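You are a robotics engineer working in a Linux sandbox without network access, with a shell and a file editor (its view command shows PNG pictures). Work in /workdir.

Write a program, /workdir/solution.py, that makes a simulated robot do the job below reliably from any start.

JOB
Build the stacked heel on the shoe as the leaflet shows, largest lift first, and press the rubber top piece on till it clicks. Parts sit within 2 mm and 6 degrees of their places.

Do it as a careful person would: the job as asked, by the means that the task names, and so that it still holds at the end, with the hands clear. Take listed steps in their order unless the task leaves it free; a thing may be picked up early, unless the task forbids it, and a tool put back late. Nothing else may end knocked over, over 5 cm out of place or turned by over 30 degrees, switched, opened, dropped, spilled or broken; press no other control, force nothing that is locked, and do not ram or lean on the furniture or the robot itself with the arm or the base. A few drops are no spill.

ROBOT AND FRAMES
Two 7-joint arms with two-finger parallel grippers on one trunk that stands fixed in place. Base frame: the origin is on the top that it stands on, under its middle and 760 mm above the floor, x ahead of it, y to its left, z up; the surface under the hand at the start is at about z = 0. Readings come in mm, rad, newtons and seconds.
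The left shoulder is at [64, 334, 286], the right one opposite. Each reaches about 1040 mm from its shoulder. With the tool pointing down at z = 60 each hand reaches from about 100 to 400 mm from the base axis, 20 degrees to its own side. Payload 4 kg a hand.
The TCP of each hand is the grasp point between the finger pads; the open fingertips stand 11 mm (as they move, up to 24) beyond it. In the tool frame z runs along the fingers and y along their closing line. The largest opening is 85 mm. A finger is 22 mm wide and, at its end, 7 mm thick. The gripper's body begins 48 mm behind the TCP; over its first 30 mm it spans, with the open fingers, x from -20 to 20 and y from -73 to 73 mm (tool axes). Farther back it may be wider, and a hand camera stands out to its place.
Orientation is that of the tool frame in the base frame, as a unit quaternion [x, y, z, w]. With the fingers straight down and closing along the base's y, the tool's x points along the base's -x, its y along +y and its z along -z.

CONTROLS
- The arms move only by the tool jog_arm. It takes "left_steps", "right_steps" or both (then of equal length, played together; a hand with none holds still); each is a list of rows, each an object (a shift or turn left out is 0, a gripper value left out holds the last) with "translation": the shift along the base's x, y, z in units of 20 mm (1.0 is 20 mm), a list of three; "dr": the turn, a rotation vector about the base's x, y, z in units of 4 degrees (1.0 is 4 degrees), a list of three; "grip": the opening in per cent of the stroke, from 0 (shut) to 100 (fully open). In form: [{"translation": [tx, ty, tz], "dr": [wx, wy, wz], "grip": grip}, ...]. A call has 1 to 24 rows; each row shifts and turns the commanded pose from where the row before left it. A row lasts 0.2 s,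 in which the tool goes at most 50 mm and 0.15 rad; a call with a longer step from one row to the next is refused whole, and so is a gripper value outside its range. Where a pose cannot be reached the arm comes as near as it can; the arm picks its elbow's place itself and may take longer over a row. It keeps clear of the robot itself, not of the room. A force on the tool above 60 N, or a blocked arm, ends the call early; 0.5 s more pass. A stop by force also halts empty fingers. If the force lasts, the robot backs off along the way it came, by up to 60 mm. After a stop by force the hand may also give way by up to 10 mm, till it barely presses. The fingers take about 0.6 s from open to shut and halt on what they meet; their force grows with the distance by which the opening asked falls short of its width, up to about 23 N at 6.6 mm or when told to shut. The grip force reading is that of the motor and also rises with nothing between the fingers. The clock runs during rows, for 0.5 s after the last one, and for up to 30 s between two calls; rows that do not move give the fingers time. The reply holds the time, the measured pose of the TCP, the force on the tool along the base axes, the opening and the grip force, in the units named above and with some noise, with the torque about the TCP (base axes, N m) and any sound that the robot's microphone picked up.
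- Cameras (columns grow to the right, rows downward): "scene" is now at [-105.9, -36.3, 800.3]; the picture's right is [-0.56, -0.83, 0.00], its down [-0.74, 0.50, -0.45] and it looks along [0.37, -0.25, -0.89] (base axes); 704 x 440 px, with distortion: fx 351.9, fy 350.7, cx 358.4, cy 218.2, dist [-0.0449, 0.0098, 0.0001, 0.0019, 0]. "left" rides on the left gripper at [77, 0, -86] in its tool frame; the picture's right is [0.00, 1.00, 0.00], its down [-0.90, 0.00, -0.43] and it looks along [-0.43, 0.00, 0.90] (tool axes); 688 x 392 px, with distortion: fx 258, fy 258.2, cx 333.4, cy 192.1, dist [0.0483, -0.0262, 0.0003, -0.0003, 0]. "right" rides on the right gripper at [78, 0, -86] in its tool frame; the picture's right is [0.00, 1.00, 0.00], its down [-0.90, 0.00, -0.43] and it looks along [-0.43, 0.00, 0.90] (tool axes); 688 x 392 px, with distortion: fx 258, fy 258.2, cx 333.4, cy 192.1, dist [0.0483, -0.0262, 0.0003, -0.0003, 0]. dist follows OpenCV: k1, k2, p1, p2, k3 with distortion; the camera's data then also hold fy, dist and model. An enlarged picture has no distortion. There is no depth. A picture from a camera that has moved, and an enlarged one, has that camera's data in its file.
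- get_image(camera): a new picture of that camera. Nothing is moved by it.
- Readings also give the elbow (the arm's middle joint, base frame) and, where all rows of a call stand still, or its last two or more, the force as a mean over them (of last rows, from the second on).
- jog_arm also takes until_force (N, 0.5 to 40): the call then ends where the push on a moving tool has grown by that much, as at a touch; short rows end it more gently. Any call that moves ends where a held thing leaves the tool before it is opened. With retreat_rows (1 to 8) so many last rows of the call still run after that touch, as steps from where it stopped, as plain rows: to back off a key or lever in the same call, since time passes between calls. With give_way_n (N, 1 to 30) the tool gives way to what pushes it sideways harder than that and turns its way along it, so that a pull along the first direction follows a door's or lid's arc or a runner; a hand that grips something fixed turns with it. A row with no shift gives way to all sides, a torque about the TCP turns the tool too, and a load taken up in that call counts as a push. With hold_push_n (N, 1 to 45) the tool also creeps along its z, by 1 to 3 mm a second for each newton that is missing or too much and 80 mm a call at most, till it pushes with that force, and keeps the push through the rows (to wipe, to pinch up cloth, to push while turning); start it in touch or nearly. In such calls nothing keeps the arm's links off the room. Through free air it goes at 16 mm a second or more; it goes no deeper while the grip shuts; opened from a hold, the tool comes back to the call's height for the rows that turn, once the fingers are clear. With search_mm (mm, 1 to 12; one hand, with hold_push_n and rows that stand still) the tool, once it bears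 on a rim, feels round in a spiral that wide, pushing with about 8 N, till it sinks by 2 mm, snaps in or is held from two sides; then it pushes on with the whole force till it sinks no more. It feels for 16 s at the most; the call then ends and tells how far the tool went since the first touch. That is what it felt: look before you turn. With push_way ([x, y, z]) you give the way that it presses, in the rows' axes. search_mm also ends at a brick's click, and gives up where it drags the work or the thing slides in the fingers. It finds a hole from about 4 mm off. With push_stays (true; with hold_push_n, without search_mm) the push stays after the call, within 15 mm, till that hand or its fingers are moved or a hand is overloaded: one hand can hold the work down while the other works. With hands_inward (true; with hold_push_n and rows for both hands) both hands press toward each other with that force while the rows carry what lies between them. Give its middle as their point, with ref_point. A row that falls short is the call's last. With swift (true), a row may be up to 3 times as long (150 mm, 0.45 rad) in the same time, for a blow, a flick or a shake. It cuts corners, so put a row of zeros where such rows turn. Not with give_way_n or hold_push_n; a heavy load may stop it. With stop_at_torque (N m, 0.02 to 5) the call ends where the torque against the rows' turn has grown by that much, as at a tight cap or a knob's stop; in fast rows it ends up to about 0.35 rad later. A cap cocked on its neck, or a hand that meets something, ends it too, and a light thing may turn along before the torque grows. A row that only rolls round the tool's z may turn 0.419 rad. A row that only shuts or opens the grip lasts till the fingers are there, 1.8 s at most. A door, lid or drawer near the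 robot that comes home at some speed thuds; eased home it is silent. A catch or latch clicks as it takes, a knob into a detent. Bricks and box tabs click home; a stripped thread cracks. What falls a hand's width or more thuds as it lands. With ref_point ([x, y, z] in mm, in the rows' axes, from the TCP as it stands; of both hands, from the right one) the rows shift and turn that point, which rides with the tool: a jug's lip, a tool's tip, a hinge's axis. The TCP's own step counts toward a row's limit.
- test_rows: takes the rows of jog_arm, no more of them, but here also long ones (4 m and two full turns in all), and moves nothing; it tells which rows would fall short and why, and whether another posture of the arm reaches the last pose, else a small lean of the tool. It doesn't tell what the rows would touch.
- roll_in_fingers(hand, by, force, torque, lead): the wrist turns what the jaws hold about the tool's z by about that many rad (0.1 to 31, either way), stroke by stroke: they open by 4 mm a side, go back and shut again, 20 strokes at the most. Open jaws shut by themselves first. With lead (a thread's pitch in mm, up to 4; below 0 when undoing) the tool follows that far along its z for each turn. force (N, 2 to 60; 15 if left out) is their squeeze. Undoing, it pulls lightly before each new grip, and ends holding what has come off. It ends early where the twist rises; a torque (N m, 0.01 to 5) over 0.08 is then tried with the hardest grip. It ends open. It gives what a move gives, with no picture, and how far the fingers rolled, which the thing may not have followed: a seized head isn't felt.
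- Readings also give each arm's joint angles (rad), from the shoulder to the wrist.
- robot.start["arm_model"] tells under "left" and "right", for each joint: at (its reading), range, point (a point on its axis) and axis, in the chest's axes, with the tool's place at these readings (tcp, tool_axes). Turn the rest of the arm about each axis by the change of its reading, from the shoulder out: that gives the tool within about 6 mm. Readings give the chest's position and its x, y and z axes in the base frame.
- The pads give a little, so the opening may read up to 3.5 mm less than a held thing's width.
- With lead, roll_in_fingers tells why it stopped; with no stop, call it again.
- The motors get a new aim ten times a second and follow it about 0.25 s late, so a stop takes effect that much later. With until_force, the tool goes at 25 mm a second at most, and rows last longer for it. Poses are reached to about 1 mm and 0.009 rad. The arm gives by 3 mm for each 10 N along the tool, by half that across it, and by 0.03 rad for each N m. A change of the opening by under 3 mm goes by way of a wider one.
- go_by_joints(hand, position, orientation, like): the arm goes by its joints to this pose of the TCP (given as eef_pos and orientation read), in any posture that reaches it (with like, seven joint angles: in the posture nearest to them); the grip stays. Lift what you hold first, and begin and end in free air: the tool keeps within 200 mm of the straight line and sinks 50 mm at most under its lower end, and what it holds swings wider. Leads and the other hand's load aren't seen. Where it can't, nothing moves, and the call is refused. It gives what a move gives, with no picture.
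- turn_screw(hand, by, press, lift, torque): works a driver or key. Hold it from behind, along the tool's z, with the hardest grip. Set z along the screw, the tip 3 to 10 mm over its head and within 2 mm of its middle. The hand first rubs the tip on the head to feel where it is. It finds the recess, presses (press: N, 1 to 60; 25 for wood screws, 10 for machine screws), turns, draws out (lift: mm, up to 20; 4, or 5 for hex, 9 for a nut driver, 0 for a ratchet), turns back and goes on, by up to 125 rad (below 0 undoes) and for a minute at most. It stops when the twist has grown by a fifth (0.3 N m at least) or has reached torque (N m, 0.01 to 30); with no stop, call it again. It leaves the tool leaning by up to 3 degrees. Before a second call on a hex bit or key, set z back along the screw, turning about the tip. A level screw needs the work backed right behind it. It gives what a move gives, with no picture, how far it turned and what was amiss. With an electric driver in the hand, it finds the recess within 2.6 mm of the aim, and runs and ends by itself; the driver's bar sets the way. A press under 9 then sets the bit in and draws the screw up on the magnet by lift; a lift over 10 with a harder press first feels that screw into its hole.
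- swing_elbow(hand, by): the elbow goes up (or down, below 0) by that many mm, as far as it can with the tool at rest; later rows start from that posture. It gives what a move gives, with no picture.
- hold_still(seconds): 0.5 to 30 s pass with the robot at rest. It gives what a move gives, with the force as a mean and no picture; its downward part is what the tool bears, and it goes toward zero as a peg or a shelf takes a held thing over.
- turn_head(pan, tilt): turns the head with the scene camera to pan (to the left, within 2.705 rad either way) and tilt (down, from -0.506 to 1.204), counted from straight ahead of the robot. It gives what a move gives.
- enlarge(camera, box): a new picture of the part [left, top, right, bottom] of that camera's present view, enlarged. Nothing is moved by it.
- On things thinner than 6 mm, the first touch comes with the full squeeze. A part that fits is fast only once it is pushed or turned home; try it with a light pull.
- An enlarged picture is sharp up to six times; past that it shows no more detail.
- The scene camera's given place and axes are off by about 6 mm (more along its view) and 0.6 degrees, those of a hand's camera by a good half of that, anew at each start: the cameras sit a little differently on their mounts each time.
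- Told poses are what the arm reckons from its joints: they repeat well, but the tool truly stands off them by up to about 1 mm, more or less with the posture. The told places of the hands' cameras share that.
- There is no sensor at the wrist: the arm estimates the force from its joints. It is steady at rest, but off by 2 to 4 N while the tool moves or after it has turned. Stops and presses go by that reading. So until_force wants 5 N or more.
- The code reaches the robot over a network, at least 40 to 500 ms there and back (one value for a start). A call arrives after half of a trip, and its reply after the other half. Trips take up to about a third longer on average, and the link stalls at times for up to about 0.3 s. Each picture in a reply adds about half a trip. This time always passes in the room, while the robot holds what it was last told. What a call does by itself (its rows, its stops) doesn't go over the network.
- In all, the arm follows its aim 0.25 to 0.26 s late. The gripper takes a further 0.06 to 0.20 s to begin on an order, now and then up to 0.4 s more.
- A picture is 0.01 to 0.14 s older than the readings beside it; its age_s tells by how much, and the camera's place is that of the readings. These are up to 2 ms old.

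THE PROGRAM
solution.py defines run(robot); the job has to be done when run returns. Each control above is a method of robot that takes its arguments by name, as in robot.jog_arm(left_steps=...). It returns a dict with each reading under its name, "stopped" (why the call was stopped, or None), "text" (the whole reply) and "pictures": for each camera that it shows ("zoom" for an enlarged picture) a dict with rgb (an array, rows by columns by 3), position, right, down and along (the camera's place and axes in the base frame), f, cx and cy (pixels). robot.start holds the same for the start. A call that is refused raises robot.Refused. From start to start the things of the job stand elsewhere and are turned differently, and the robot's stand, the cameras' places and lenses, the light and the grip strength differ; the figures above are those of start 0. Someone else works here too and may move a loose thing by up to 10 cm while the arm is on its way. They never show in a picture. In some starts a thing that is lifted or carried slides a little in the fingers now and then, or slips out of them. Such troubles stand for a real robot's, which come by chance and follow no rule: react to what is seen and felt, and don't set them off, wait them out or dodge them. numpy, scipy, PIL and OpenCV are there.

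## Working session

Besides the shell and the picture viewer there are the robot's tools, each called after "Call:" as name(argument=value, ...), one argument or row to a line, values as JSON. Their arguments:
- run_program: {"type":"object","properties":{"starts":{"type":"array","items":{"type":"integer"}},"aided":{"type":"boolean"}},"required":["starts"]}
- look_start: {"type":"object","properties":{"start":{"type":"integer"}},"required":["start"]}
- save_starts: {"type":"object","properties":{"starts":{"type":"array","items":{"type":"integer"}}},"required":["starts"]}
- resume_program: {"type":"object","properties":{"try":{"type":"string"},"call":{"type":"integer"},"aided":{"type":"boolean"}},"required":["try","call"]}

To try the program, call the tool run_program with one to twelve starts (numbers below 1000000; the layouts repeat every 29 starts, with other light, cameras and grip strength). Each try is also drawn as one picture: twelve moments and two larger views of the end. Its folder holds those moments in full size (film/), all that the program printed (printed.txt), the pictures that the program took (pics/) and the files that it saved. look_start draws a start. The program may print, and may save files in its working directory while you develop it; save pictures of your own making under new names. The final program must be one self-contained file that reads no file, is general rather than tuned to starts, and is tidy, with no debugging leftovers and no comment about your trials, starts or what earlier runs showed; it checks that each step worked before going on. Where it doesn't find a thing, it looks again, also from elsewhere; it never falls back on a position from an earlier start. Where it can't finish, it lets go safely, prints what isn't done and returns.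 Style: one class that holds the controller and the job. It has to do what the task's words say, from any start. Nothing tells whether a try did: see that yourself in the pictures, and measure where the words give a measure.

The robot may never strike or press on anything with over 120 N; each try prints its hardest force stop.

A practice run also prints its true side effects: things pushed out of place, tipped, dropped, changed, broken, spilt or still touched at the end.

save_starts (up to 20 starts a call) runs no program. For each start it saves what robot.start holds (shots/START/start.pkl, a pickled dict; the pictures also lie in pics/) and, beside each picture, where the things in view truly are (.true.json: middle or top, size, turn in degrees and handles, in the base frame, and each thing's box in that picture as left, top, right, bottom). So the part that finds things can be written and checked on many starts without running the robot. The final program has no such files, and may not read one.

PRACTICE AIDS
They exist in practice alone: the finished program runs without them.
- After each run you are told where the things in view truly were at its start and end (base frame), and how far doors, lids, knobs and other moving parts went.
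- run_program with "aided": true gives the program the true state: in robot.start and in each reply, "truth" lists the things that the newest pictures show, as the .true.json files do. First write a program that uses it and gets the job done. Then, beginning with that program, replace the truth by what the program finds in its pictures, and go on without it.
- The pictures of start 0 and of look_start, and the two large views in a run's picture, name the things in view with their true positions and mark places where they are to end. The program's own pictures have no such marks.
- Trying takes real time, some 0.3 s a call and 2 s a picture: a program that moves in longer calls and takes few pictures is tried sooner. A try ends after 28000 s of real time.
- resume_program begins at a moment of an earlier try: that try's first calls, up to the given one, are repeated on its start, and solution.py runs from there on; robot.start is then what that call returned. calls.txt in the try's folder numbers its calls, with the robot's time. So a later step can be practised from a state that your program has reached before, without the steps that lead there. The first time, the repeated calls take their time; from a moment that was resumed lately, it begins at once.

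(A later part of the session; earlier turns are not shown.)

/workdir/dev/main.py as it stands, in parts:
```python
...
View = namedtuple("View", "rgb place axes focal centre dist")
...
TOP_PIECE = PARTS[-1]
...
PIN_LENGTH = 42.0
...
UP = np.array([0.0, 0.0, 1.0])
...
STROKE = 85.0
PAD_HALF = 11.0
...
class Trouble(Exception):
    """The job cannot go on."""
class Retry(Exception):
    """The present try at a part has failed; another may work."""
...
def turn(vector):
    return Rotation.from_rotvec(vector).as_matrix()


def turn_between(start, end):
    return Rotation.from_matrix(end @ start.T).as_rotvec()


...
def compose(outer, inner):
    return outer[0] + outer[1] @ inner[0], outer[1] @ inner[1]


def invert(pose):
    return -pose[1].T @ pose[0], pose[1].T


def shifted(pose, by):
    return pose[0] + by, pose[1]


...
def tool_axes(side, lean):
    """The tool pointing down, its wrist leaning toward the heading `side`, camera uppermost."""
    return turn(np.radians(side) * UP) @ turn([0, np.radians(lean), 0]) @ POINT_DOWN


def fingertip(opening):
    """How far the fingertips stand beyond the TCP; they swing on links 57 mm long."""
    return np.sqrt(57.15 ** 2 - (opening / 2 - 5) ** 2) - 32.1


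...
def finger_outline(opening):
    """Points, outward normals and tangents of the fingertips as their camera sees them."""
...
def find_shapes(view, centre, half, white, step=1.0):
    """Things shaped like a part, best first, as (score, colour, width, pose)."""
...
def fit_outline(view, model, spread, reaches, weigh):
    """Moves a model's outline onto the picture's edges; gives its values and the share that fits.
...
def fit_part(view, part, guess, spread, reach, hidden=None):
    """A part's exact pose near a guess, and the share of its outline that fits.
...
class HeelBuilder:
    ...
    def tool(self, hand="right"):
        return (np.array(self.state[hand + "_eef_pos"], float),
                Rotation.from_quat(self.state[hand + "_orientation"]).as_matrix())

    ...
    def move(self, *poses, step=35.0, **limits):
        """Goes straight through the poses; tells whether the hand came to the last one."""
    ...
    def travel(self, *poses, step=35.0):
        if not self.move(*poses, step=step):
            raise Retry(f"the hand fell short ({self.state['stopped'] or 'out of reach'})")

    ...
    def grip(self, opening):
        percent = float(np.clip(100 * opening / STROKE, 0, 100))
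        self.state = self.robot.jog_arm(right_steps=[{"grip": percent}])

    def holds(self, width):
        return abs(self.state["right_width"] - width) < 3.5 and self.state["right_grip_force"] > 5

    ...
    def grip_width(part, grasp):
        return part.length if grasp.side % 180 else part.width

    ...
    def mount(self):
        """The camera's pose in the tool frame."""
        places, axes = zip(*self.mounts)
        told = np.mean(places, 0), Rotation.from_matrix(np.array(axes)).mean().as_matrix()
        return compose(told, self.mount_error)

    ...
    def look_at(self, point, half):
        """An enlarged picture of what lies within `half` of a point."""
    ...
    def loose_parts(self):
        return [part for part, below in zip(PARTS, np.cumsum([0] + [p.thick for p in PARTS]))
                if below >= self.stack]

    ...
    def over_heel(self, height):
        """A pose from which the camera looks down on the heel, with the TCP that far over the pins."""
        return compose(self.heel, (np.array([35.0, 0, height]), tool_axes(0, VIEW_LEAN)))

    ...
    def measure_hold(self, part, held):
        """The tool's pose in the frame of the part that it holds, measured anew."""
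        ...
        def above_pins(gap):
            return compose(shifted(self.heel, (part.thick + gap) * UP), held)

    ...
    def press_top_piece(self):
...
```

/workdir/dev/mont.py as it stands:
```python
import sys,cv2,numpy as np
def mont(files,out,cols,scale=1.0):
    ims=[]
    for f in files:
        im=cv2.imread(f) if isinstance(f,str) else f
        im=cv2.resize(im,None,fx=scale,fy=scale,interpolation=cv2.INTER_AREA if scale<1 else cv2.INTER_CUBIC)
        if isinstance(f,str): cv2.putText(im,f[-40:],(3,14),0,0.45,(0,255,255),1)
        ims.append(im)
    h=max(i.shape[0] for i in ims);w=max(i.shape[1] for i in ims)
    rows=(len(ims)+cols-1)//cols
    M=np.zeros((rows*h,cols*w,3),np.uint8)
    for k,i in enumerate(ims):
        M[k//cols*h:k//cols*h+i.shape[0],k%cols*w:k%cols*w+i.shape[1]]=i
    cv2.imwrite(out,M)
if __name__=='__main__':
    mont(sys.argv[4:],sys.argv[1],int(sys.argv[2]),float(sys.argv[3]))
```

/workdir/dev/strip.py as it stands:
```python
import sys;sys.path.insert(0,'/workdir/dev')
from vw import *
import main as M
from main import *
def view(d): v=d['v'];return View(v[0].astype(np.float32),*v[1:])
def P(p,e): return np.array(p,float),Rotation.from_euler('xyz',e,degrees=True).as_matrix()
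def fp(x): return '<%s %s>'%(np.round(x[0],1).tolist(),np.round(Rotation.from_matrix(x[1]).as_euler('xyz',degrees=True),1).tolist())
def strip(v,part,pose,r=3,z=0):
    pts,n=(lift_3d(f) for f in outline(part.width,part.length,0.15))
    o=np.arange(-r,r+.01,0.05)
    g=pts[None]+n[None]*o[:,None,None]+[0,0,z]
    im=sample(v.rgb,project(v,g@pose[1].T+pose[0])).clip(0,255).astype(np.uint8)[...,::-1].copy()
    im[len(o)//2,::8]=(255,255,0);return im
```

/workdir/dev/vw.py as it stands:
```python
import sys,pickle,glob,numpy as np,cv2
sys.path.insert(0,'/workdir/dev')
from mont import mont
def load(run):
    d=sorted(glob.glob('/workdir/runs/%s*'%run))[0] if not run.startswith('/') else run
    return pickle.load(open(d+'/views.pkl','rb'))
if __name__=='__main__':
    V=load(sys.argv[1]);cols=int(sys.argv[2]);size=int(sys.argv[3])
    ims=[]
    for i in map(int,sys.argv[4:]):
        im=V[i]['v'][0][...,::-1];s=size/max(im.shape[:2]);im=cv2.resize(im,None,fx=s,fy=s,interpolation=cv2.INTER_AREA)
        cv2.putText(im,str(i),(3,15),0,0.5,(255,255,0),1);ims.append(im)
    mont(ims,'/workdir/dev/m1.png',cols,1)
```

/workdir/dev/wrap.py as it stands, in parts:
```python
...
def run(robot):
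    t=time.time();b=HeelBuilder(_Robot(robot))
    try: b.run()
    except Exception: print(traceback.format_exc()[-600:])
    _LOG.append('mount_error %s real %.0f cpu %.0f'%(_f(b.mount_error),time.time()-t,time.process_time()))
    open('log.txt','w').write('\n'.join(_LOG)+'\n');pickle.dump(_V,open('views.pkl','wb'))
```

```bash
cd /workdir && python - <<'E'
import sys;sys.path.insert(0,'/workdir/dev')
from shape import *
for r in ('008','009_start0','009_start1','009_start3'):
    V=load(r)
    ms=[compose(invert(d['tool']),(d['v'][1],d['v'][2])) for d in V]
    E=np.array([np.r_[(t:=compose((d['v'][1],d['v'][2]),invert(ms[0])))[0]-d['tool'][0],np.degrees(turn_between(d['tool'][1],t[1]))] for d in V if d['tool'][0][2]<200])
    print(r,fp(ms[0]),E.mean(0).round(2),E.std(0).round(2))
E
python - <<'E'
import json,glob
d=json.load(open(sorted(glob.glob('/workdir/shots/0/**/*scene*.true.json',recursive=True))[0]))
for t in (d if isinstance(d,list) else d['things']): print({k:v for k,v in t.items() if k!='box'})
E
```

```text
008 <[77.2, 0.7, -86.1] [-25.4, -0.0, 90.1]> [ 4.17 -1.93 -3.55  0.08 -0.02  0.04] [0.49 0.45 0.39 0.05 0.1  0.05]
009_start0 <[77.2, 0.7, -86.1] [-25.4, -0.0, 90.1]> [ 4.13 -2.23 -3.39  0.12 -0.05  0.03] [0.5  0.43 0.26 0.04 0.08 0.04]
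009_start1 <[77.3, 0.5, -86.4] [-25.4, -0.1, 90.1]> [-0.44 -1.45 -0.81  0.06 -0.02  0.28] [0.96 0.65 0.17 0.08 0.05 0.05]
009_start3 <[76.9, -0.3, -86.7] [-25.4, -0.1, 90.1]> [ 0.83 -1.49  0.04 -0.02 -0.01 -0.09] [0.91 0.82 0.25 0.09 0.1  0.05]
{'name': 'large brown heel lift', 'centre': [146.0, -118.0, 23.0], 'size': [57.0, 58.0, 6.0], 'yaw': -102.0, 'tilt': 0, 'foot_top_z': [20.0, 26.0]}
{'name': 'large beige heel lift', 'centre': [140.0, -604.0, 23.0], 'size': [54.0, 55.0, 6.0], 'yaw': -115.0, 'tilt': 0, 'foot_top_z': [20.0, 26.0]}
{'name': 'large red heel lift', 'centre': [166.0, -30.0, 23.0], 'size': [52.0, 54.0, 6.0], 'yaw': -102.0, 'tilt': 0, 'foot_top_z': [20.0, 26.0]}
{'name': 'small brown heel lift', 'centre': [217.0, -442.0, 23.0], 'size': [49.0, 52.0, 6.0], 'yaw': -115.0, 'tilt': 0, 'foot_top_z': [20.0, 26.0]}
{'name': 'small beige heel lift', 'centre': [131.0, -206.0, 23.0], 'size': [47.0, 50.0, 6.0], 'yaw': -102.0, 'tilt': 0, 'foot_top_z': [20.0, 26.0]}
{'name': 'small red heel lift', 'centre': [181.0, -524.0, 23.0], 'size': [44.0, 48.0, 6.0], 'yaw': -115.0, 'tilt': 0, 'foot_top_z': [20.0, 26.0]}
{'name': 'rubber top piece', 'centre': [326.0, -499.0, 24.0], 'size': [41.0, 46.0, 7.0], 'yaw': -87.0, 'tilt': 0, 'foot_top_z': [20.0, 27.0]}
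{'name': 'leaflet', 'centre': [423.0, -57.0, 133.0], 'size': [420.0, 193.0, 265.0], 'yaw': -98.0, 'tilt': 0, 'foot_top_z': [0.0, 265.0]}
{'name': 'lift board', 'centre': [179.0, -523.0, 10.0], 'size': [250.0, 70.0, 20.0], 'yaw': -115.0, 'tilt': 0, 'foot_top_z': [0.0, 20.0]}
{'name': 'lift board', 'centre': [149.0, -118.0, 10.0], 'size': [250.0, 70.0, 20.0], 'yaw': -102.0, 'tilt': 0, 'foot_top_z': [0.0, 20.0]}
```

```bash
cd /workdir && python - <<'E'
import sys;sys.path.insert(0,'/workdir/dev')
from shape import *
for r in ('008','009_start0','009_start1','009_start3'):
    V=load(r)
    cam=lambda d:(d['v'][1],d['v'][2])
    err=compose(invert(cam(V[1])),cam(V[2]))
    m0=compose(compose(invert(V[0]['tool']),cam(V[0])),err)
    ms=[compose(invert(d['tool']),compose(cam(d),invert(m0))) for d in V if d['tool'][0][2]<200]
    E=np.array([np.r_[m[0],np.degrees(turn_between(np.eye(3),m[1]))] for m in ms])
    print(r,fp(err),E.mean(0).round(2),E.std(0).round(2))
E
```

```text
008 <[-1.6, 4.7, 3.8] [0.0, -0.0, -0.1]> [ 0.38 -0.13 -0.28 -0.08 -0.03 -0.03] [0.25 0.16 0.26 0.04 0.1  0.05]
009_start0 <[-1.8, 4.6, 3.9] [-0.0, 0.0, -0.0]> [ 0.47 -0.16 -0.28 -0.11 -0.04 -0.04] [0.5  0.22 0.29 0.05 0.08 0.02]
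009_start1 <[-2.1, -0.0, 0.9] [0.0, 0.0, -0.3]> [ 0.05  0.07 -0.12 -0.05 -0.04 -0.01] [0.14 0.4  0.18 0.05 0.06 0.04]
009_start3 <[-0.1, 0.1, 0.0] [0.0, 0.0, 0.0]> [-1.01 -1.45 -0.64 -0.08 -0.05  0.04] [0.43 0.34 0.36 0.07 0.1  0.05]
```

```bash
cd /workdir && dev/lg 009_start3 "#1 " 30 200 | grep -v fit_part; python dev/vw.py 009_start3 2 640 1 2 10 11
```

```text
  #1 jog_arm  t=2.8 p=[64.7, -801.2, 306.7] F=[-0.9, 0.6, 2.4] w=85.2/0.0
  #2 go_by_joints  t=8.0 p=[309.9, -400.0, 329.7] F=[-0.6, 0.3, 1.1] w=85.2/0.1
calibrate_camera() -> False
  #4 get_image  view2
find_heel(view2, [276.8, -400.7, 26.0], (290, 540), [136.0, 131.0, 119.0]) -> <[224.8, -328.7, 120.0] [0.0, 0.0, 0.0]>
  #14 go_by_joints  t=21.6 p=[429.9, -560.5, 329.4] F=[-1.0, 0.5, 0.3] w=85.2/0.0
calibrate_camera() -> True
  #16 get_image  view13
  #18 go_by_joints  t=28.7 p=[260.0, -328.4, 219.6] F=[-0.2, 0.9, 2.2] w=85.2/0.1
  #19 jog_arm  t=29.8 p=[259.5, -328.7, 164.3] F=[-0.9, 1.1, -0.4] w=85.2/0.0
find_pins(view15, <[224.8, -328.7, 120.0] [0.0, 0.0, 0.0]>, 9) -> <[224.7, -329.8, 119.2] [0.0, 0.0, 0.0]>
plan_grasps(large brown lift, <[184.3, -113.5, 3.2] [-0.0, -0.0, -25.9]>, <[224.7, -329.8, 83.2] [0.0, 0.0, 0.0]>) -> ((0, 25), (0, 30), (0, 20), (0, 35), (0, 15))
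  #21 jog_arm  t=32.0 p=[259.7, -328.4, 214.9] F=[-0.2, 0.2, 0.4] w=85.2/0.0
  #22 go_by_joints  t=48.1 p=[191.7, -116.9, 214.6] F=[0.7, 2.5, 0.4] w=85.2/0.0
approach(large brown lift) -> (0, 25)
look_again(large brown lift, 55) -> 20.13
pick raised Retry('it has been moved')
set_on raised Retry('it has been moved')
  #25 jog_arm  t=49.9 p=[191.7, -117.0, 214.6] F=[0.6, 2.2, 0.2] w=85.2/0.0
plan_grasps(large brown lift, <[192.1, -131.8, 25.1] [0.0, -0.0, -26.1]>, <[224.7, -329.8, 83.2] [0.0, 0.0, 0.0]>) -> ((0, 25), (0, 30), (0, 20), (0, 35), (0, 15))
  #26 go_by_joints  t=51.5 p=[203.6, -137.6, 215.0] F=[-1.6, 3.6, -0.4] w=85.2/0.0
approach(large brown lift) -> (0, 25)
```

View /workdir/dev/m1.png

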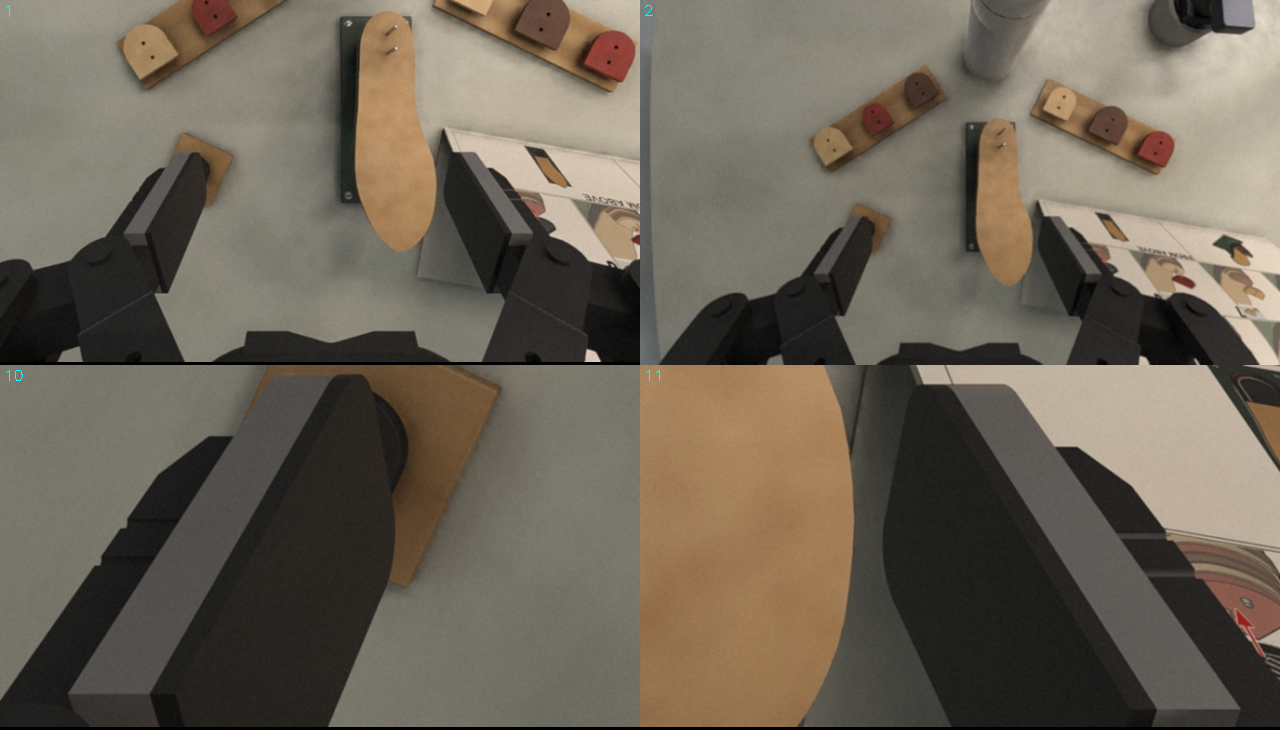

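```bash
cd /workdir && cat > dev/ed.py <<'E'
import re
P='/workdir/dev/main.py'
class Ed:
    def __init__(s): s.t=open(P).read()
    def rep(s,a,b,n=1):
        assert s.t.count(a)>=1,('missing',a)
        assert n==0 or s.t.count(a)==n,('count',s.t.count(a),a)
        s.t=s.t.replace(a,b)
    def fn(s,name,new):
        """replace a def (with decorators) by new text"""
        m=re.search(r'^( *)(@staticmethod\n *)?def %s\('%name,s.t,re.M);assert m,name
        ind=len(m[1]);lines=s.t[m.end():].split('\n');k=1
        while k<len(lines) and (not lines[k].strip() or len(lines[k])-len(lines[k].lstrip())>ind): k+=1
        while not lines[k-1].strip(): k-=1
        rest='\n'.join(lines[k:])
        s.t=s.t[:m.start()]+(new.strip('\n')+'\n'+rest if new.strip() else rest.lstrip('\n'))
    def save(s):
        open(P,'w').write(s.t);compile(s.t,'main','exec')
        open('/workdir/solution.py','w').write(s.t+open('/workdir/dev/wrap.py').read())
E
sed -i 's/_f(b.mount_error)/_f(b.mount)/' dev/wrap.py
python - <<'E'
import sys;sys.path.insert(0,'dev')
from ed import Ed
e=Ed()
e.rep('''        self.mounts = []             # the camera's told pose in the tool frame, once a picture
        self.mount_error = np.zeros(3), np.eye(3)
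''','''        self.seen = self.aim         # the tool's pose in the last picture
        self.told_mounts = {}        # the camera's told pose in the tool frame, once a reading
        self.mount = None            # the camera's measured pose in the tool frame
''')
e.fn('view_of','''
    def view_of(self, picture):
        axes = Rotation.from_matrix(np.array([picture[key] for key in ("right", "down", "along")]).T)
        told = np.array(picture["position"], float), axes.as_matrix()
        self.told_mounts[self.state["time_s"]] = compose(invert(self.tool()), told)
        self.seen = compose(told, invert(self.told_mount()))
        return View(np.asarray(picture["rgb"], np.float32), *self.camera_at(self.seen),
                    np.array([picture["f"], picture.get("fy", picture["f"])]),
                    np.array([picture["cx"], picture["cy"]]), picture.get("dist", np.zeros(5)))
''')
e.fn('mount','''
    def told_mount(self):
        places, axes = zip(*self.told_mounts.values())
        return np.mean(places, 0), Rotation.from_matrix(np.array(axes)).mean().as_matrix()

    def camera_at(self, tool):
        return compose(tool, self.mount or self.told_mount())
''')
e.rep("place, axes = compose(self.tool(), self.mount())","place, axes = self.camera_at(self.tool())")
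e.fn('calibrate_camera','''
    def calibrate_camera(self):
        """Finds how the camera really sits from where it sees the open fingertips."""
        points, normals, tangents = finger_outline(self.state["right_width"])
        view = self.look_at(self.tool()[0], 58)._replace(place=np.zeros(3), axes=np.eye(3))
        told = self.told_mount()

        def mount_at(values):
            return compose(told, (values[:3], turn(np.radians(values[3]) * UP)))

        def model(values):
            place, axes = mount_at(values)
            return (points - place) @ axes, normals @ axes, tangents @ axes

        def darker(inside, outside):
            return np.clip(3 * (1 - inside.sum(2) / (outside.sum(2) + 1)), 0, 1)

        values, share = fit_outline(view, model, (12, 12, 12, 1), (12, 5, 1), darker)
        if share > 0.8:
            self.mount = mount_at(values)
''')
e.rep('''        if not self.arrived(pose):
            raise Retry(f"the hand fell short ({self.state['stopped']})")
''','''        if not self.state["stopped"]:
            self.state = self.robot.hold_still(seconds=0.5)
        if not self.arrived(pose):
            raise Retry(f"the hand fell short ({self.state['stopped']})")
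''')
e.fn('arrived','''
    def arrived(self, goal):
        """Keeps track of the arm's aim, which is the goal unless the hand was stopped or fell short."""
        place, axes = self.tool()
        off = max(np.linalg.norm(place - goal[0]), 120 * np.linalg.norm(turn_between(goal[1], axes)))
        there = not self.state["stopped"] and off < 4 + 0.4 * np.linalg.norm(self.state["right_contact_force"])
        self.aim = goal if there else (place, axes)
        return there
''')
e.fn('identify','''
    def identify(self, view, centre, half):
        """Notes the pose of each loose part that an enlarged picture shows near a point."""
        found = {}
        for _, colour, width, rough in find_shapes(view, centre, (half, half), self.white, 0.5):
            fits = []
            for part in self.loose_parts():
                for ground in GROUNDS:
                    scale = (view.place[2] - ground - part.thick) / (view.place[2] - rough[0][2])
                    if part.colour == colour and abs(np.log(width * scale / part.width)) < 0.12:
                        guess = view.place + (rough[0] - view.place) * scale, rough[1]
                        pose, share = fit_part(view, part, guess, LYING, 4)
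                        fits.append((share + 0.1 * (ground == POST), share, part, pose))
            if fits:
                _, share, part, pose = max(fits, key=lambda fit: fit[0])
                if share > 0.6:
                    found.setdefault(part, pose)
        self.places.update(found)
        return found
''')
e.rep('''SHELF_HEIGHT = 26.0  # first guess of the height of a part's top face on its board
''','''POST = 20.0          # the height of the posts that the parts wait on
GROUNDS = (POST, 6.0, 0.0)  # what a loose part may lie on: a post, a board, the table
SHELF_HEIGHT = 26.0
LYING = (8, 8, 0.02, 0.02, 0.02, 5)  # how far a lying part may be from a guess, in mm and degrees
''')
e.rep('''        calibrated = self.heel is not None
''','')
e.rep('''            calibrated = calibrated or self.calibrate_camera()
''','''            if self.mount is None:
                self.calibrate_camera()
            if self.mount is None:
                continue
''')
e.rep("if calibrated and self.heel is not None and","if self.heel is not None and")
e.rep('''        if self.heel is None or not calibrated:
            raise Trouble("the shoe was not found" if calibrated else''','''        if self.heel is None:
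            raise Trouble("the shoe was not found" if self.mount else''')
e.rep("tool = compose((view.place, view.axes), invert(self.mount()))","tool = self.seen")
e.rep('''        if part not in self.identify(self.look_at(before[0], half), before[0], half):
            raise''','''        view = self.look_at(before[0], half)
        pose, share = fit_part(view, part, before, LYING, 5)
        if share > 0.7:
            self.places[part] = pose
        elif part not in self.identify(view, before[0], half):
            raise''')
e.rep('''        for _ in range(4):
            before, held = held, self.measure_hold(part, held)
            self.travel(above_pins(3), step=6)
            if not self.holds(self.grip_width(part, grasp)):
                raise Retry("it slipped out of the fingers")
            if np.linalg.norm(invert(before)[0] - invert(held)[0]) < 0.6:
                return held
''','''        for round_ in range(6):
            held = self.measure_hold(part, held)
            miss = above_pins(3)[0] - self.seen[0]
            if np.linalg.norm(miss * [1, 1, 0.3]) < 0.4 + 0.1 * round_:
                return held
            self.travel((self.aim[0] + miss, above_pins(3)[1]), step=6)
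            if not self.holds(self.grip_width(part, grasp)):
                raise Retry("it slipped out of the fingers")
''')
e.fn('thread','''
    def thread(self, part, held):
        """Lowers the part along the pins till it or the fingertips are just over the stack."""
        tip = held[0] + held[1] @ [-PAD_HALF, 0, fingertip(self.state["right_width"])]
        overhang = CATCH if part == TOP_PIECE else max(-tip[2] - part.thick, 0) + 0.7
        height = compose(self.seen, invert(held))[0][2] - part.thick - self.heel[0][2]
        depth = PIN_LENGTH - self.stack - overhang
        entered, low = (shifted(self.aim, -(height + d) * UP) for d in (min(depth, 3.5), depth))
        if not self.move(entered, step=1.0, until_force=8):
            return False
        if depth > 3.5:
            self.move(low, step=4, until_force=10)
        return True
''')
e.rep('''PIN_LENGTH = 42.0
''','''PIN_LENGTH = 42.0
CATCH = 2.5          # how far over its place the top piece rests on the pins till it is pressed
''')
e.rep("self.press_top_piece()","self.press_top_piece(self.aim[1])")
e.rep('''    def press_top_piece(self):
        axes = self.heel[1] @ tool_axes(0, 25)
''','''    def press_top_piece(self, axes):
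''')
e.rep('''        self.travel(self.over_heel(45))
        self.grip(STROKE)''','''        self.travel(shifted(touch, 25 * UP))
        self.grip(STROKE)''')
e.save()
E
```

```text
(no output)
```

Call:
run_program(
  starts=[0,2,4,5,6,7],
  aided=true,
)

```text
start 0: the program ran to its end; ended at 349 s after 189 calls; force stops 0; side effects: none; picture: runs/010_start0/film.png
truly, at the start (base frame, mm): large brown heel lift middle [146.0, -118.0, 23.0], turned -102.0 degrees; large beige heel lift middle [140.0, -604.0, 23.0], turned -115.0 degrees; large red heel lift middle [166.0, -30.0, 23.0], turned -102.0 degrees; small brown heel lift middle [217.0, -442.0, 23.0], turned -115.0 degrees; small beige heel lift middle [131.0, -206.0, 23.0], turned -102.0 degrees; small red heel lift middle [181.0, -524.0, 23.0], turned -115.0 degrees; rubber top piece middle [326.0, -499.0, 24.0], turned -87.0 degrees; leaflet middle [423.0, -57.0, 133.0], turned -98.0 degrees; lift board middle [179.0, -523.0, 10.0], turned -115.0 degrees; lift board middle [149.0, -118.0, 10.0], turned -102.0 degrees
truly, at the end (base frame, mm): large brown heel lift middle [220.0, -330.0, 81.0], turned -90.0 degrees; large beige heel lift middle [222.0, -330.0, 87.0], turned -91.0 degrees; large red heel lift middle [222.0, -330.0, 93.0], turned -91.0 degrees; small brown heel lift middle [223.0, -330.0, 99.0], turned -91.0 degrees; small beige heel lift middle [224.0, -330.0, 105.0], turned -91.0 degrees; small red heel lift middle [225.0, -330.0, 111.0], turned -90.0 degrees; rubber top piece middle [226.0, -330.0, 118.0], turned -90.0 degrees; top piece block middle [325.0, -500.0, 10.0], turned -87.0 degrees; lift board middle [179.0, -523.0, 10.0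], turned -115.0 degrees; lift board middle [149.0, -118.0, 10.0], turned -102.0 degrees; leaflet middle [423.0, -57.0, 133.0], turned -98.0 degrees; felt pad middle [315.0, 385.0, 24.0], turned -90.0 degrees; thumb nut middle [280.0, 300.0, 8.0], turned -90.0 degrees; tension spring middle [245.0, 385.0, 33.0], turned -90.0 degrees; tension disc middle [315.0, 455.0, 24.0], turned -90.0 degrees; peg board middle [280.0, 420.0, 14.0], turned -90.0 degrees
The heel is built.

start 2: the program ran to its end; ended at 405 s after 225 calls; force stops 0; side effects: none; picture: runs/010_start2/film.png
truly, at the start (base frame, mm): large brown heel lift middle [217.0, -149.0, 23.0], turned -119.0 degrees; large beige heel lift middle [138.0, -616.0, 23.0], turned -70.0 degrees; large red heel lift middle [262.0, -71.0, 23.0], turned -119.0 degrees; small brown heel lift middle [78.0, -446.0, 23.0], turned -70.0 degrees; small beige heel lift middle [177.0, -230.0, 23.0], turned -119.0 degrees; small red heel lift middle [110.0, -530.0, 23.0], turned -70.0 degrees; rubber top piece middle [391.0, -489.0, 24.0], turned -80.0 degrees; leaflet middle [461.0, -130.0, 133.0], turned -81.0 degrees; lift board middle [108.0, -531.0, 10.0], turned -70.0 degrees; lift board middle [219.0, -151.0, 10.0], turned -119.0 degrees
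truly, at the end (base frame, mm): large brown heel lift middle [170.0, -380.0, 81.0], turned -90.0 degrees; large beige heel lift middle [171.0, -380.0, 87.0], turned -91.0 degrees; large red heel lift middle [172.0, -380.0, 93.0], turned -91.0 degrees; small brown heel lift middle [173.0, -380.0, 99.0], turned -91.0 degrees; small beige heel lift middle [174.0, -380.0, 105.0], turned -90.0 degrees; small red heel lift middle [175.0, -380.0, 111.0], turned -90.0 degrees; rubber top piece middle [176.0, -380.0, 118.0], turned -90.0 degrees; lift board middle [108.0, -531.0, 10.0], turned -70.0 degrees; lift board middle [219.0, -151.0, 10.0], turned -119.0 degrees; top piece block middle [390.0, -490.0, 10.0], turned -80.0 degrees; leaflet middle [461.0, -130.0, 133.0], turned -81.0 degrees; felt pad middle [265.0, 335.0, 24.0], turned -90.0 degrees; tension disc middle [265.0, 405.0, 24.0], turned -90.0 degrees; thumb nut middle [230.0, 250.0, 8.0], turned -90.0 degrees; leaflet middle [469.0, 580.0, 133.0], turned -90.0 degrees; peg board middle [230.0, 370.0, 14.0], turned -90.0 degrees
rubber top piece: the hand fell short (stopped in row 7 (right hand): the held thing left the tool; the commanded pose is now the measured one)
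The heel is built.

start 4: the program ran to its end; ended at 288 s after 200 calls; force stops 0; side effects: none; picture: runs/010_start4/film.png
truly, at the start (base frame, mm): large brown heel lift middle [166.0, -115.0, 23.0], turned -120.0 degrees; large beige heel lift middle [130.0, -632.0, 23.0], turned -95.0 degrees; large red heel lift middle [212.0, -38.0, 23.0], turned -120.0 degrees; small brown heel lift middle [148.0, -453.0, 23.0], turned -95.0 degrees; small beige heel lift middle [124.0, -195.0, 23.0], turned -120.0 degrees; small red heel lift middle [142.0, -543.0, 23.0], turned -95.0 degrees; rubber top piece middle [404.0, -565.0, 24.0], turned -123.0 degrees; leaflet middle [419.0, 17.0, 133.0], turned -89.0 degrees; lift board middle [140.0, -542.0, 10.0], turned -95.0 degrees
truly, at the end (base frame, mm): large brown heel lift middle [220.0, -330.0, 81.0], turned -91.0 degrees; large beige heel lift middle [221.0, -330.0, 87.0], turned -91.0 degrees; large red heel lift middle [222.0, -330.0, 93.0], turned -91.0 degrees; small brown heel lift middle [223.0, -330.0, 99.0], turned -91.0 degrees; small beige heel lift middle [224.0, -330.0, 105.0], turned -90.0 degrees; small red heel lift middle [225.0, -330.0, 111.0], turned -90.0 degrees; rubber top piece middle [226.0, -330.0, 118.0], turned -90.0 degrees; lift board middle [168.0, -117.0, 10.0], turned -120.0 degrees; lift board middle [140.0, -542.0, 10.0], turned -95.0 degrees; top piece block middle [402.0, -566.0, 10.0], turned -122.0 degrees; felt pad middle [315.0, 385.0, 24.0], turned -90.0 degrees; leaflet middle [419.0, 17.0, 133.0], turned -89.0 degrees; thumb nut middle [280.0, 300.0, 8.0], turned -90.0 degrees; tension disc middle [315.0, 455.0, 24.0], turned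 -90.0 degrees; peg board middle [280.0, 420.0, 14.0], turned -90.0 degrees
The heel is built.

start 5: the program ran to its end; ended at 205 s after 73 calls; force stops 0; side effects: none; picture: runs/010_start5/film.png
truly, at the start (base frame, mm): large brown heel lift middle [204.0, -188.0, 23.0], turned -79.0 degrees; large beige heel lift middle [192.0, -683.0, 23.0], turned -72.0 degrees; large red heel lift middle [190.0, -100.0, 23.0], turned -79.0 degrees; small brown heel lift middle [139.0, -511.0, 23.0], turned -72.0 degrees; small beige heel lift middle [225.0, -276.0, 23.0], turned -79.0 degrees; small red heel lift middle [169.0, -596.0, 23.0], turned -72.0 degrees; rubber top piece middle [379.0, -652.0, 24.0], turned -110.0 degrees; leaflet middle [530.0, -246.0, 133.0], turned -81.0 degrees; lift board middle [167.0, -597.0, 10.0], turned -72.0 degrees
truly, at the end (base frame, mm): large brown heel lift middle [204.0, -188.0, 23.0], turned -79.0 degrees; large beige heel lift middle [192.0, -683.0, 23.0], turned -72.0 degrees; large red heel lift middle [190.0, -100.0, 23.0], turned -79.0 degrees; small brown heel lift middle [139.0, -511.0, 23.0], turned -72.0 degrees; small beige heel lift middle [225.0, -276.0, 23.0], turned -79.0 degrees; small red heel lift middle [169.0, -596.0, 23.0], turned -72.0 degrees; rubber top piece middle [379.0, -652.0, 24.0], turned -110.0 degrees; lift board middle [207.0, -188.0, 10.0], turned -79.0 degrees; leaflet middle [530.0, -246.0, 133.0], turned -81.0 degrees; felt pad middle [315.0, 285.0, 24.0], turned -90.0 degrees; tension disc middle [315.0, 355.0, 24.0], turned -90.0 degrees; tension spring middle [245.0, 285.0, 33.0], turned -90.0 degrees; leaflet middle [519.0, 530.0, 133.0],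 turned -90.0 degrees; peg board middle [280.0, 320.0, 14.0], turned -90.0 degrees; tension disc middle [245.0, 355.0, 24.0], turned -90.0 degrees; thumb nut middle [280.0, 200.0, 8.0], turned -90.0 degrees
large brown lift: it is no longer where it was
large brown lift: it is no longer where it was
large brown lift: it is no longer where it was
large brown lift: it is no longer where it was
Not done: large brown lift, large beige lift, large red lift, small brown lift, small beige lift, small red lift, rubber top piece (the large brown lift could not be set on).

start 6: the program ran to its end; ended at 293 s after 195 calls; force stops 0; side effects: none; picture: runs/010_start6/film.png
truly, at the start (base frame, mm): large brown heel lift middle [172.0, -93.0, 23.0], turned -100.0 degrees; large beige heel lift middle [231.0, -608.0, 23.0], turned -65.0 degrees; large red heel lift middle [189.0, -5.0, 23.0], turned -100.0 degrees; small brown heel lift middle [156.0, -445.0, 23.0], turned -65.0 degrees; small beige heel lift middle [160.0, -183.0, 23.0], turned -100.0 degrees; small red heel lift middle [196.0, -525.0, 23.0], turned -65.0 degrees; rubber top piece middle [433.0, -517.0, 24.0], turned -73.0 degrees; leaflet middle [447.0, -12.0, 133.0], turned -75.0 degrees; lift board middle [194.0, -526.0, 10.0], turned -65.0 degrees
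truly, at the end (base frame, mm): large brown heel lift middle [220.0, -330.0, 81.0], turned -90.0 degrees; large beige heel lift middle [222.0, -330.0, 87.0], turned -90.0 degrees; large red heel lift middle [222.0, -330.0, 93.0], turned -90.0 degrees; small brown heel lift middle [223.0, -330.0, 99.0], turned -90.0 degrees; small beige heel lift middle [224.0, -330.0, 105.0], turned -91.0 degrees; small red heel lift middle [225.0, -330.0, 111.0], turned -90.0 degrees; rubber top piece middle [226.0, -330.0, 118.0], turned -90.0 degrees; lift board middle [194.0, -526.0, 10.0], turned -65.0 degrees; lift board middle [175.0, -94.0, 10.0], turned -100.0 degrees; top piece block middle [432.0, -517.0, 10.0], turned -73.0 degrees; leaflet middle [447.0, -12.0, 133.0], turned -75.0 degrees; felt pad middle [315.0, 385.0, 24.0], turned -90.0 degrees; thumb nut middle [280.0, 300.0, 8.0], turned -90.0 degrees; tension spring middle [245.0, 385.0, 33.0], turned -90.0 degrees; tension disc middle [315.0, 455.0, 24.0], turned -90.0 degrees; peg board middle [280.0, 420.0, 14.0], turned -90.0 degrees
The heel is built.

start 7: the program ran to its end; ended at 312 s after 185 calls; force stops 0; side effects: heel lift5 is still touched; picture: runs/010_start7/film.png
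truly, at the start (base frame, mm): large brown heel lift middle [170.0, -137.0, 23.0], turned -112.0 degrees; large beige heel lift middle [186.0, -634.0, 23.0], turned -92.0 degrees; large red heel lift middle [206.0, -55.0, 23.0], turned -112.0 degrees; small brown heel lift middle [194.0, -454.0, 23.0], turned -92.0 degrees; small beige heel lift middle [140.0, -222.0, 23.0], turned -112.0 degrees; small red heel lift middle [193.0, -544.0, 23.0], turned -92.0 degrees; rubber top piece middle [321.0, -520.0, 24.0], turned -100.0 degrees; leaflet middle [478.0, -17.0, 133.0], turned -80.0 degrees; lift board middle [191.0, -544.0, 10.0], turned -92.0 degrees; top piece block middle [320.0, -520.0, 10.0], turned -100.0 degrees
truly, at the end (base frame, mm): large brown heel lift middle [220.0, -330.0, 81.0], turned -91.0 degrees; large beige heel lift middle [221.0, -330.0, 87.0], turned -91.0 degrees; large red heel lift middle [222.0, -330.0, 93.0], turned -90.0 degrees; small brown heel lift middle [223.0, -330.0, 99.0], turned -90.0 degrees; small beige heel lift middle [224.0, -325.0, 123.0], turned -91.0 degrees; small red heel lift middle [193.0, -544.0, 23.0], turned -92.0 degrees; rubber top piece middle [321.0, -520.0, 24.0], turned -100.0 degrees; lift board middle [173.0, -138.0, 10.0], turned -112.0 degrees; top piece block middle [320.0, -520.0, 10.0], turned -100.0 degrees; lift board middle [191.0, -544.0, 10.0], turned -92.0 degrees; leaflet middle [478.0, -17.0, 133.0], turned -80.0 degrees; felt pad middle [315.0, 385.0, 24.0], turned -90.0 degrees; thumb nut middle [280.0, 300.0, 8.0], turned -90.0 degrees; tension spring middle [245.0, 385.0, 33.0], turned -90.0 degrees; tension disc middle [315.0, 455.0, 24.0], turned -90.0 degrees; peg board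 middle [280.0, 420.0, 14.0], turned -90.0 degrees
large red lift: the hand fell short (stopped in row 15 (right hand): the held thing left the tool; the commanded pose is now the measured one)
Not done: small beige lift, small red lift, rubber top piece (it does not go onto the pins).
```

```bash
cd /workdir; dev/lg 010_start2 "^approach.rubber" 36 200 | grep -v fit_part; echo ======; dev/lg 010_start7 "^approach.large red" 36 200| grep -v fit_part; echo =====;  dev/lg 010_start7 "^pick.small beige" 30 200; echo ====; dev/lg 010_start5 "^find_heel" 40 200 | grep -E "large brown"
```

```text
approach(rubber top piece) -> (0, 25)
look_again(rubber top piece, 55) -> 0.83
  #183 jog_arm  t=344.3 p=[401.1, -488.6, 215.2] F=[-1.2, -0.9, -1.2] w=57.2/0.1
  #184 jog_arm  t=346.1 p=[400.5, -488.2, 69.2] F=[-0.5, 0.4, -0.3] w=57.2/0.1
look_again(rubber top piece, 45) -> 0.83
  #186 jog_arm {'until_force': 8} t=348.7 p=[400.0, -487.2, 44.6] F=[0.0, 0.6, -0.8] w=57.2/0.0
  #187 jog_arm  t=350.4 p=[400.0, -487.3, 44.6] F=[-0.1, 0.4, -0.4] w=41.2/42.4
  #188 jog_arm  t=351.8 p=[400.3, -487.6, 64.6] F=[-0.9, -1.6, -0.1] w=41.2/42.8
      TRUE rubber top piece ([391.0, -489.0, 44.0], -80.0, 1)
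pick(rubber top piece) -> ((0, 25), <[11.5, 0.0, 17.4] [180.0, -25.0, 180.0]>)
  #189 jog_arm  t=353.9 p=[394.5, -482.5, 172.2] F=[-0.8, -1.0, -0.7] w=0.0/34.4 | stopped in row 7 (right hand): the held thing left the tool; the commanded pose is now the measured one STOPPED stopp
      TRUE rubber top piece ([392.0, -490.0, 24.0], -80.0, 0)
set_on raised Retry('the hand fell short (stopped in row 7 (right hand): the held thing left the tool; the commanded pose is now the measured one)')
  #190 jog_arm  t=355.1 p=[395.0, -482.7, 215.3] F=[-1.6, 0.1, 0.9] w=0.0/34.5
  #191 jog_arm  t=356.7 p=[394.9, -482.9, 214.8] F=[-1.8, 0.3, 0.6] w=84.8/0.1
  #192 go_by_joints  t=358.5 p=[309.7, -399.9, 330.7] F=[-0.6, 0.5, 0.6] w=84.8/0.1
  #193 hold_still  t=359.8 p=[310.1, -400.3, 330.3] F=[-1.3, 1.0, 0.2] w=84.8/0.1
  #194 get_image  view60
plan_grasps(rubber top piece, <[390.3, -491.3, 27.0] [0.0, -0.0, 9.9]>, <[174.3, -380.0, 119.3] [0.0, 0.0, -0.0]>) -> ((0, 25), (0, 30), (0, 35), (0, 40), (0, 20))
  #196 go_by_joints  t=365.9 p=[401.6, -489.9, 214.6] F=[-0.7, -0.3, 0.6] w=84.8/0.1
  #197 hold_still  t=367.2 p=[401.8, -489.0, 215.1] F=[-0.6, -0.1, 0.3] w=84.8/0.0
approach(rubber top piece) -> (0, 25)
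look_again(rubber top piece, 55) -> 1.00
  #200 jog_arm  t=369.4 p=[401.8, -489.0, 214.9] F=[-0.3, 0.0, 0.3] w=58.0/0.1
  #201 jog_arm  t=371.2 p=[401.5, -488.6, 69.5] F=[-1.2, -0.2, 0.8] w=58.0/0.0
look_again(rubber top piece, 45) -> 0.76
  #203 jog_arm {'until_force': 8} t=373.8 p=[401.7, -487.9, 44.0] F=[1.2, 0.4, -0.3] w=58.0/0.1
  #204 jog_arm  t=375.5 p=[401.6, -487.9, 44.1] F=[0.8, 0.3, 0.0] w=41.2/42.2
  #205 jog_arm  t=376.9 p=[401.8, -487.8, 64.6] F=[0.1, -0.1, -2.7] w=41.2/42.8
======
approach(large red lift) -> (0, 25)
look_again(large red lift, 55) -> 1.58
  #82 jog_arm  t=148.5 p=[221.2, -61.3, 214.8] F=[-4.2, 3.0, -2.2] w=68.5/0.1
  #83 jog_arm  t=150.1 p=[220.1, -61.3, 64.4] F=[-4.5, 3.6, -1.0] w=68.5/0.3
look_again(large red lift, 45) -> 0.61
  #85 jog_arm {'until_force': 8} t=152.2 p=[219.6, -61.1, 39.9] F=[1.2, -0.5, 0.9] w=68.5/0.1
  #86 jog_arm  t=153.8 p=[219.6, -61.1, 40.1] F=[1.4, -0.3, 0.9] w=52.0/20.2
      TRUE large red heel lift ([205.0, -55.0, 23.0], -112.0, 1)
  #87 jog_arm  t=155.0 p=[219.6, -61.0, 60.1] F=[2.0, -0.9, 0.0] w=52.0/20.0
      TRUE large red heel lift ([205.0, -55.0, 43.0], -112.0, 1)
pick(large red lift) -> ((0, 25), <[12.8, 0.0, 13.8] [180.0, -25.0, 180.0]>)
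  #88 jog_arm  t=158.4 p=[270.2, -236.7, 168.1] F=[1.1, -0.9, -1.5] w=0.0/12.0 | heard: thud  | stopped in row 15 (right hand): the held thing left the tool; the commanded pose is now the measured one
      TRUE large red heel lift ([220.0, -139.0, 9.0], -109.0, 13)
set_on raised Retry('the hand fell short (stopped in row 15 (right hand): the held thing left the tool; the commanded pose is now the measured one)')
  #89 jog_arm  t=159.4 p=[269.4, -236.4, 215.5] F=[2.1, -1.2, -1.8] w=0.0/11.8
  #90 jog_arm  t=160.7 p=[269.5, -236.3, 215.5] F=[1.9, -1.0, -1.0] w=85.2/0.0
  #91 go_by_joints  t=178.2 p=[309.8, -400.1, 330.5] F=[2.7, 0.0, 0.2] w=85.2/0.1
  #92 hold_still  t=179.2 p=[309.7, -399.9, 330.1] F=[3.3, 0.0, 0.4] w=85.2/0.1
  #93 get_image  view33
  #95 go_by_joints  t=184.8 p=[430.5, -560.1, 330.1] F=[3.9, -1.8, -0.2] w=85.2/0.1
  #96 hold_still  t=185.8 p=[430.4, -559.8, 330.0] F=[3.4, -2.2, -0.1] w=85.2/0.0
  #97 get_image  view35
  #99 go_by_joints  t=191.7 p=[239.7, -640.3, 329.8] F=[4.1, -1.6, -0.9] w=85.2/0.1
  #100 hold_still  t=192.7 p=[240.2, -640.2, 329.7] F=[3.9, -1.4, -0.8] w=85.2/0.0
  #101 get_image  view37
=====
pick(small beige lift) -> ((90, 35), <[-0.8, 5.9, 13.9] [-180.0, -35.0, -90.0]>)
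  #179 jog_arm  t=307.0 p=[224.2, -279.8, 157.1] F=[0.5, -0.1, 1.7] w=50.0/19.1
      TRUE small beige heel lift ([224.0, -286.0, 141.0], -90.0, 1)
find_pins(view63, <[225.0, -330.2, 119.2] [0.0, 0.0, 0.0]>, 3) -> <[225.0, -329.4, 118.5] [0.0, 0.0, 0.0]>
  #181 jog_arm  t=308.3 p=[223.9, -323.5, 150.8] F=[1.5, 0.3, 1.9] w=50.0/20.0
      TRUE small beige heel lift ([224.0, -330.0, 134.0], -90.0, 1)
fit_part(view64, small beige lift, <[225.0, -328.9, 136.2] [-0.1, -0.1, 0.0]>, [1.0, 5.0, 5.0, 2.3, 0.3, 1.3], 8, fn) -> (<[224.9, -329.5, 135.5] [0.4, -0.2, 0.3]>, 0.96)
measure_hold(small beige lift, <[-0.8, 5.9, 13.9] [-180.0, -35.0, -90.0]>) -> <[-0.7, 6.6, 14.6] [180.0, -35.5, -90.2]>
  #183 jog_arm  t=309.8 p=[224.5, -323.1, 142.3] F=[1.5, 0.7, 0.7] w=50.0/19.6
      TRUE small beige heel lift ([225.0, -330.0, 126.0], -90.0, 1)
      TRUE small beige heel lift ([224.0, -330.0, 126.0], -90.0, 1)
fit_part(view65, small beige lift, <[225.2, -329.2, 127.6] [-0.3, 0.1, -0.2]>, [1.0, 4.98, 5.0, 2.3, 0.31, 1.3], 8, fn) -> (<[225.2, -329.3, 127.9] [0.5, -0.0, -0.2]>, 0.94)
measure_hold(small beige lift, <[-0.7, 6.6, 14.6] [180.0, -35.5, -90.2]>) -> <[-0.7, 6.9, 14.2] [179.9, -36.3, -90.2]>
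  #185 jog_arm {'until_force': 8} t=311.5 p=[224.8, -323.1, 141.3] F=[0.0, -0.9, 0.8] w=50.0/19.8 | stopped in row 5 (right hand): the force on the tool changed by as much as was asked; the commanded 
      TRUE small beige heel lift ([224.0, -325.0, 123.0], -91.0, 2)
thread(small beige lift, <[-0.7, 6.9, 14.2] [179.9, -36.3, -90.2]>) -> False
set_on raised Trouble('it does not go onto the pins')
mount_error <[70.4, -2.4, -81.5] [-25.5, -0.1, 89.8]> real 336 cpu 41
====
fit_part(view4, large brown lift, <[208.0, -187.5, 26.0] [0.0, 0.0, 12.0]>, (8, 8, 0.02, 0.02, 0.02, 5), 4) -> (<[208.2, -187.6, 26.0] [-0.0, -0.0, 10.9]>, 0.70)
fit_part(view4, large brown lift, <[205.8, -180.3, 12.0] [0.0, 0.0, 12.0]>, (8, 8, 0.02, 0.02, 0.02, 5), 4) -> (<[206.3, -178.7, 12.0] [-0.0, 0.0, 10.8]>, 0.41)
fit_part(view4, large brown lift, <[204.8, -177.2, 6.0] [0.0, 0.0, 12.0]>, (8, 8, 0.02, 0.02, 0.02, 5), 4) -> (<[205.7, -175.5, 6.0] [-0.0, 0.0, 10.9]>, 0.66)
fit_part(view6, large brown lift, <[136.1, -513.6, 12.0] [0.0, 0.0, 18.0]>, (8, 8, 0.02, 0.02, 0.02, 5), 4) -> (<[136.2, -519.3, 12.0] [-0.0, -0.0, 17.8]>, 0.30)
fit_part(view6, large brown lift, <[134.1, -515.2, 6.0] [0.0, 0.0, 18.0]>, (8, 8, 0.02, 0.02, 0.02, 5), 4) -> (<[137.4, -516.6, 6.0] [-0.0, -0.0, 16.0]>, 0.61)
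plan_grasps(large brown lift, <[208.2, -187.6, 26.0] [-0.0, -0.0, 10.9]>, <[224.5, -429.8, 83.2] [0.0, 0.0, 0.0]>) -> ((0, 25), (0, 30), (0, 35), (0, 20), (0, 15))
approach(large brown lift) -> (0, 25)
```

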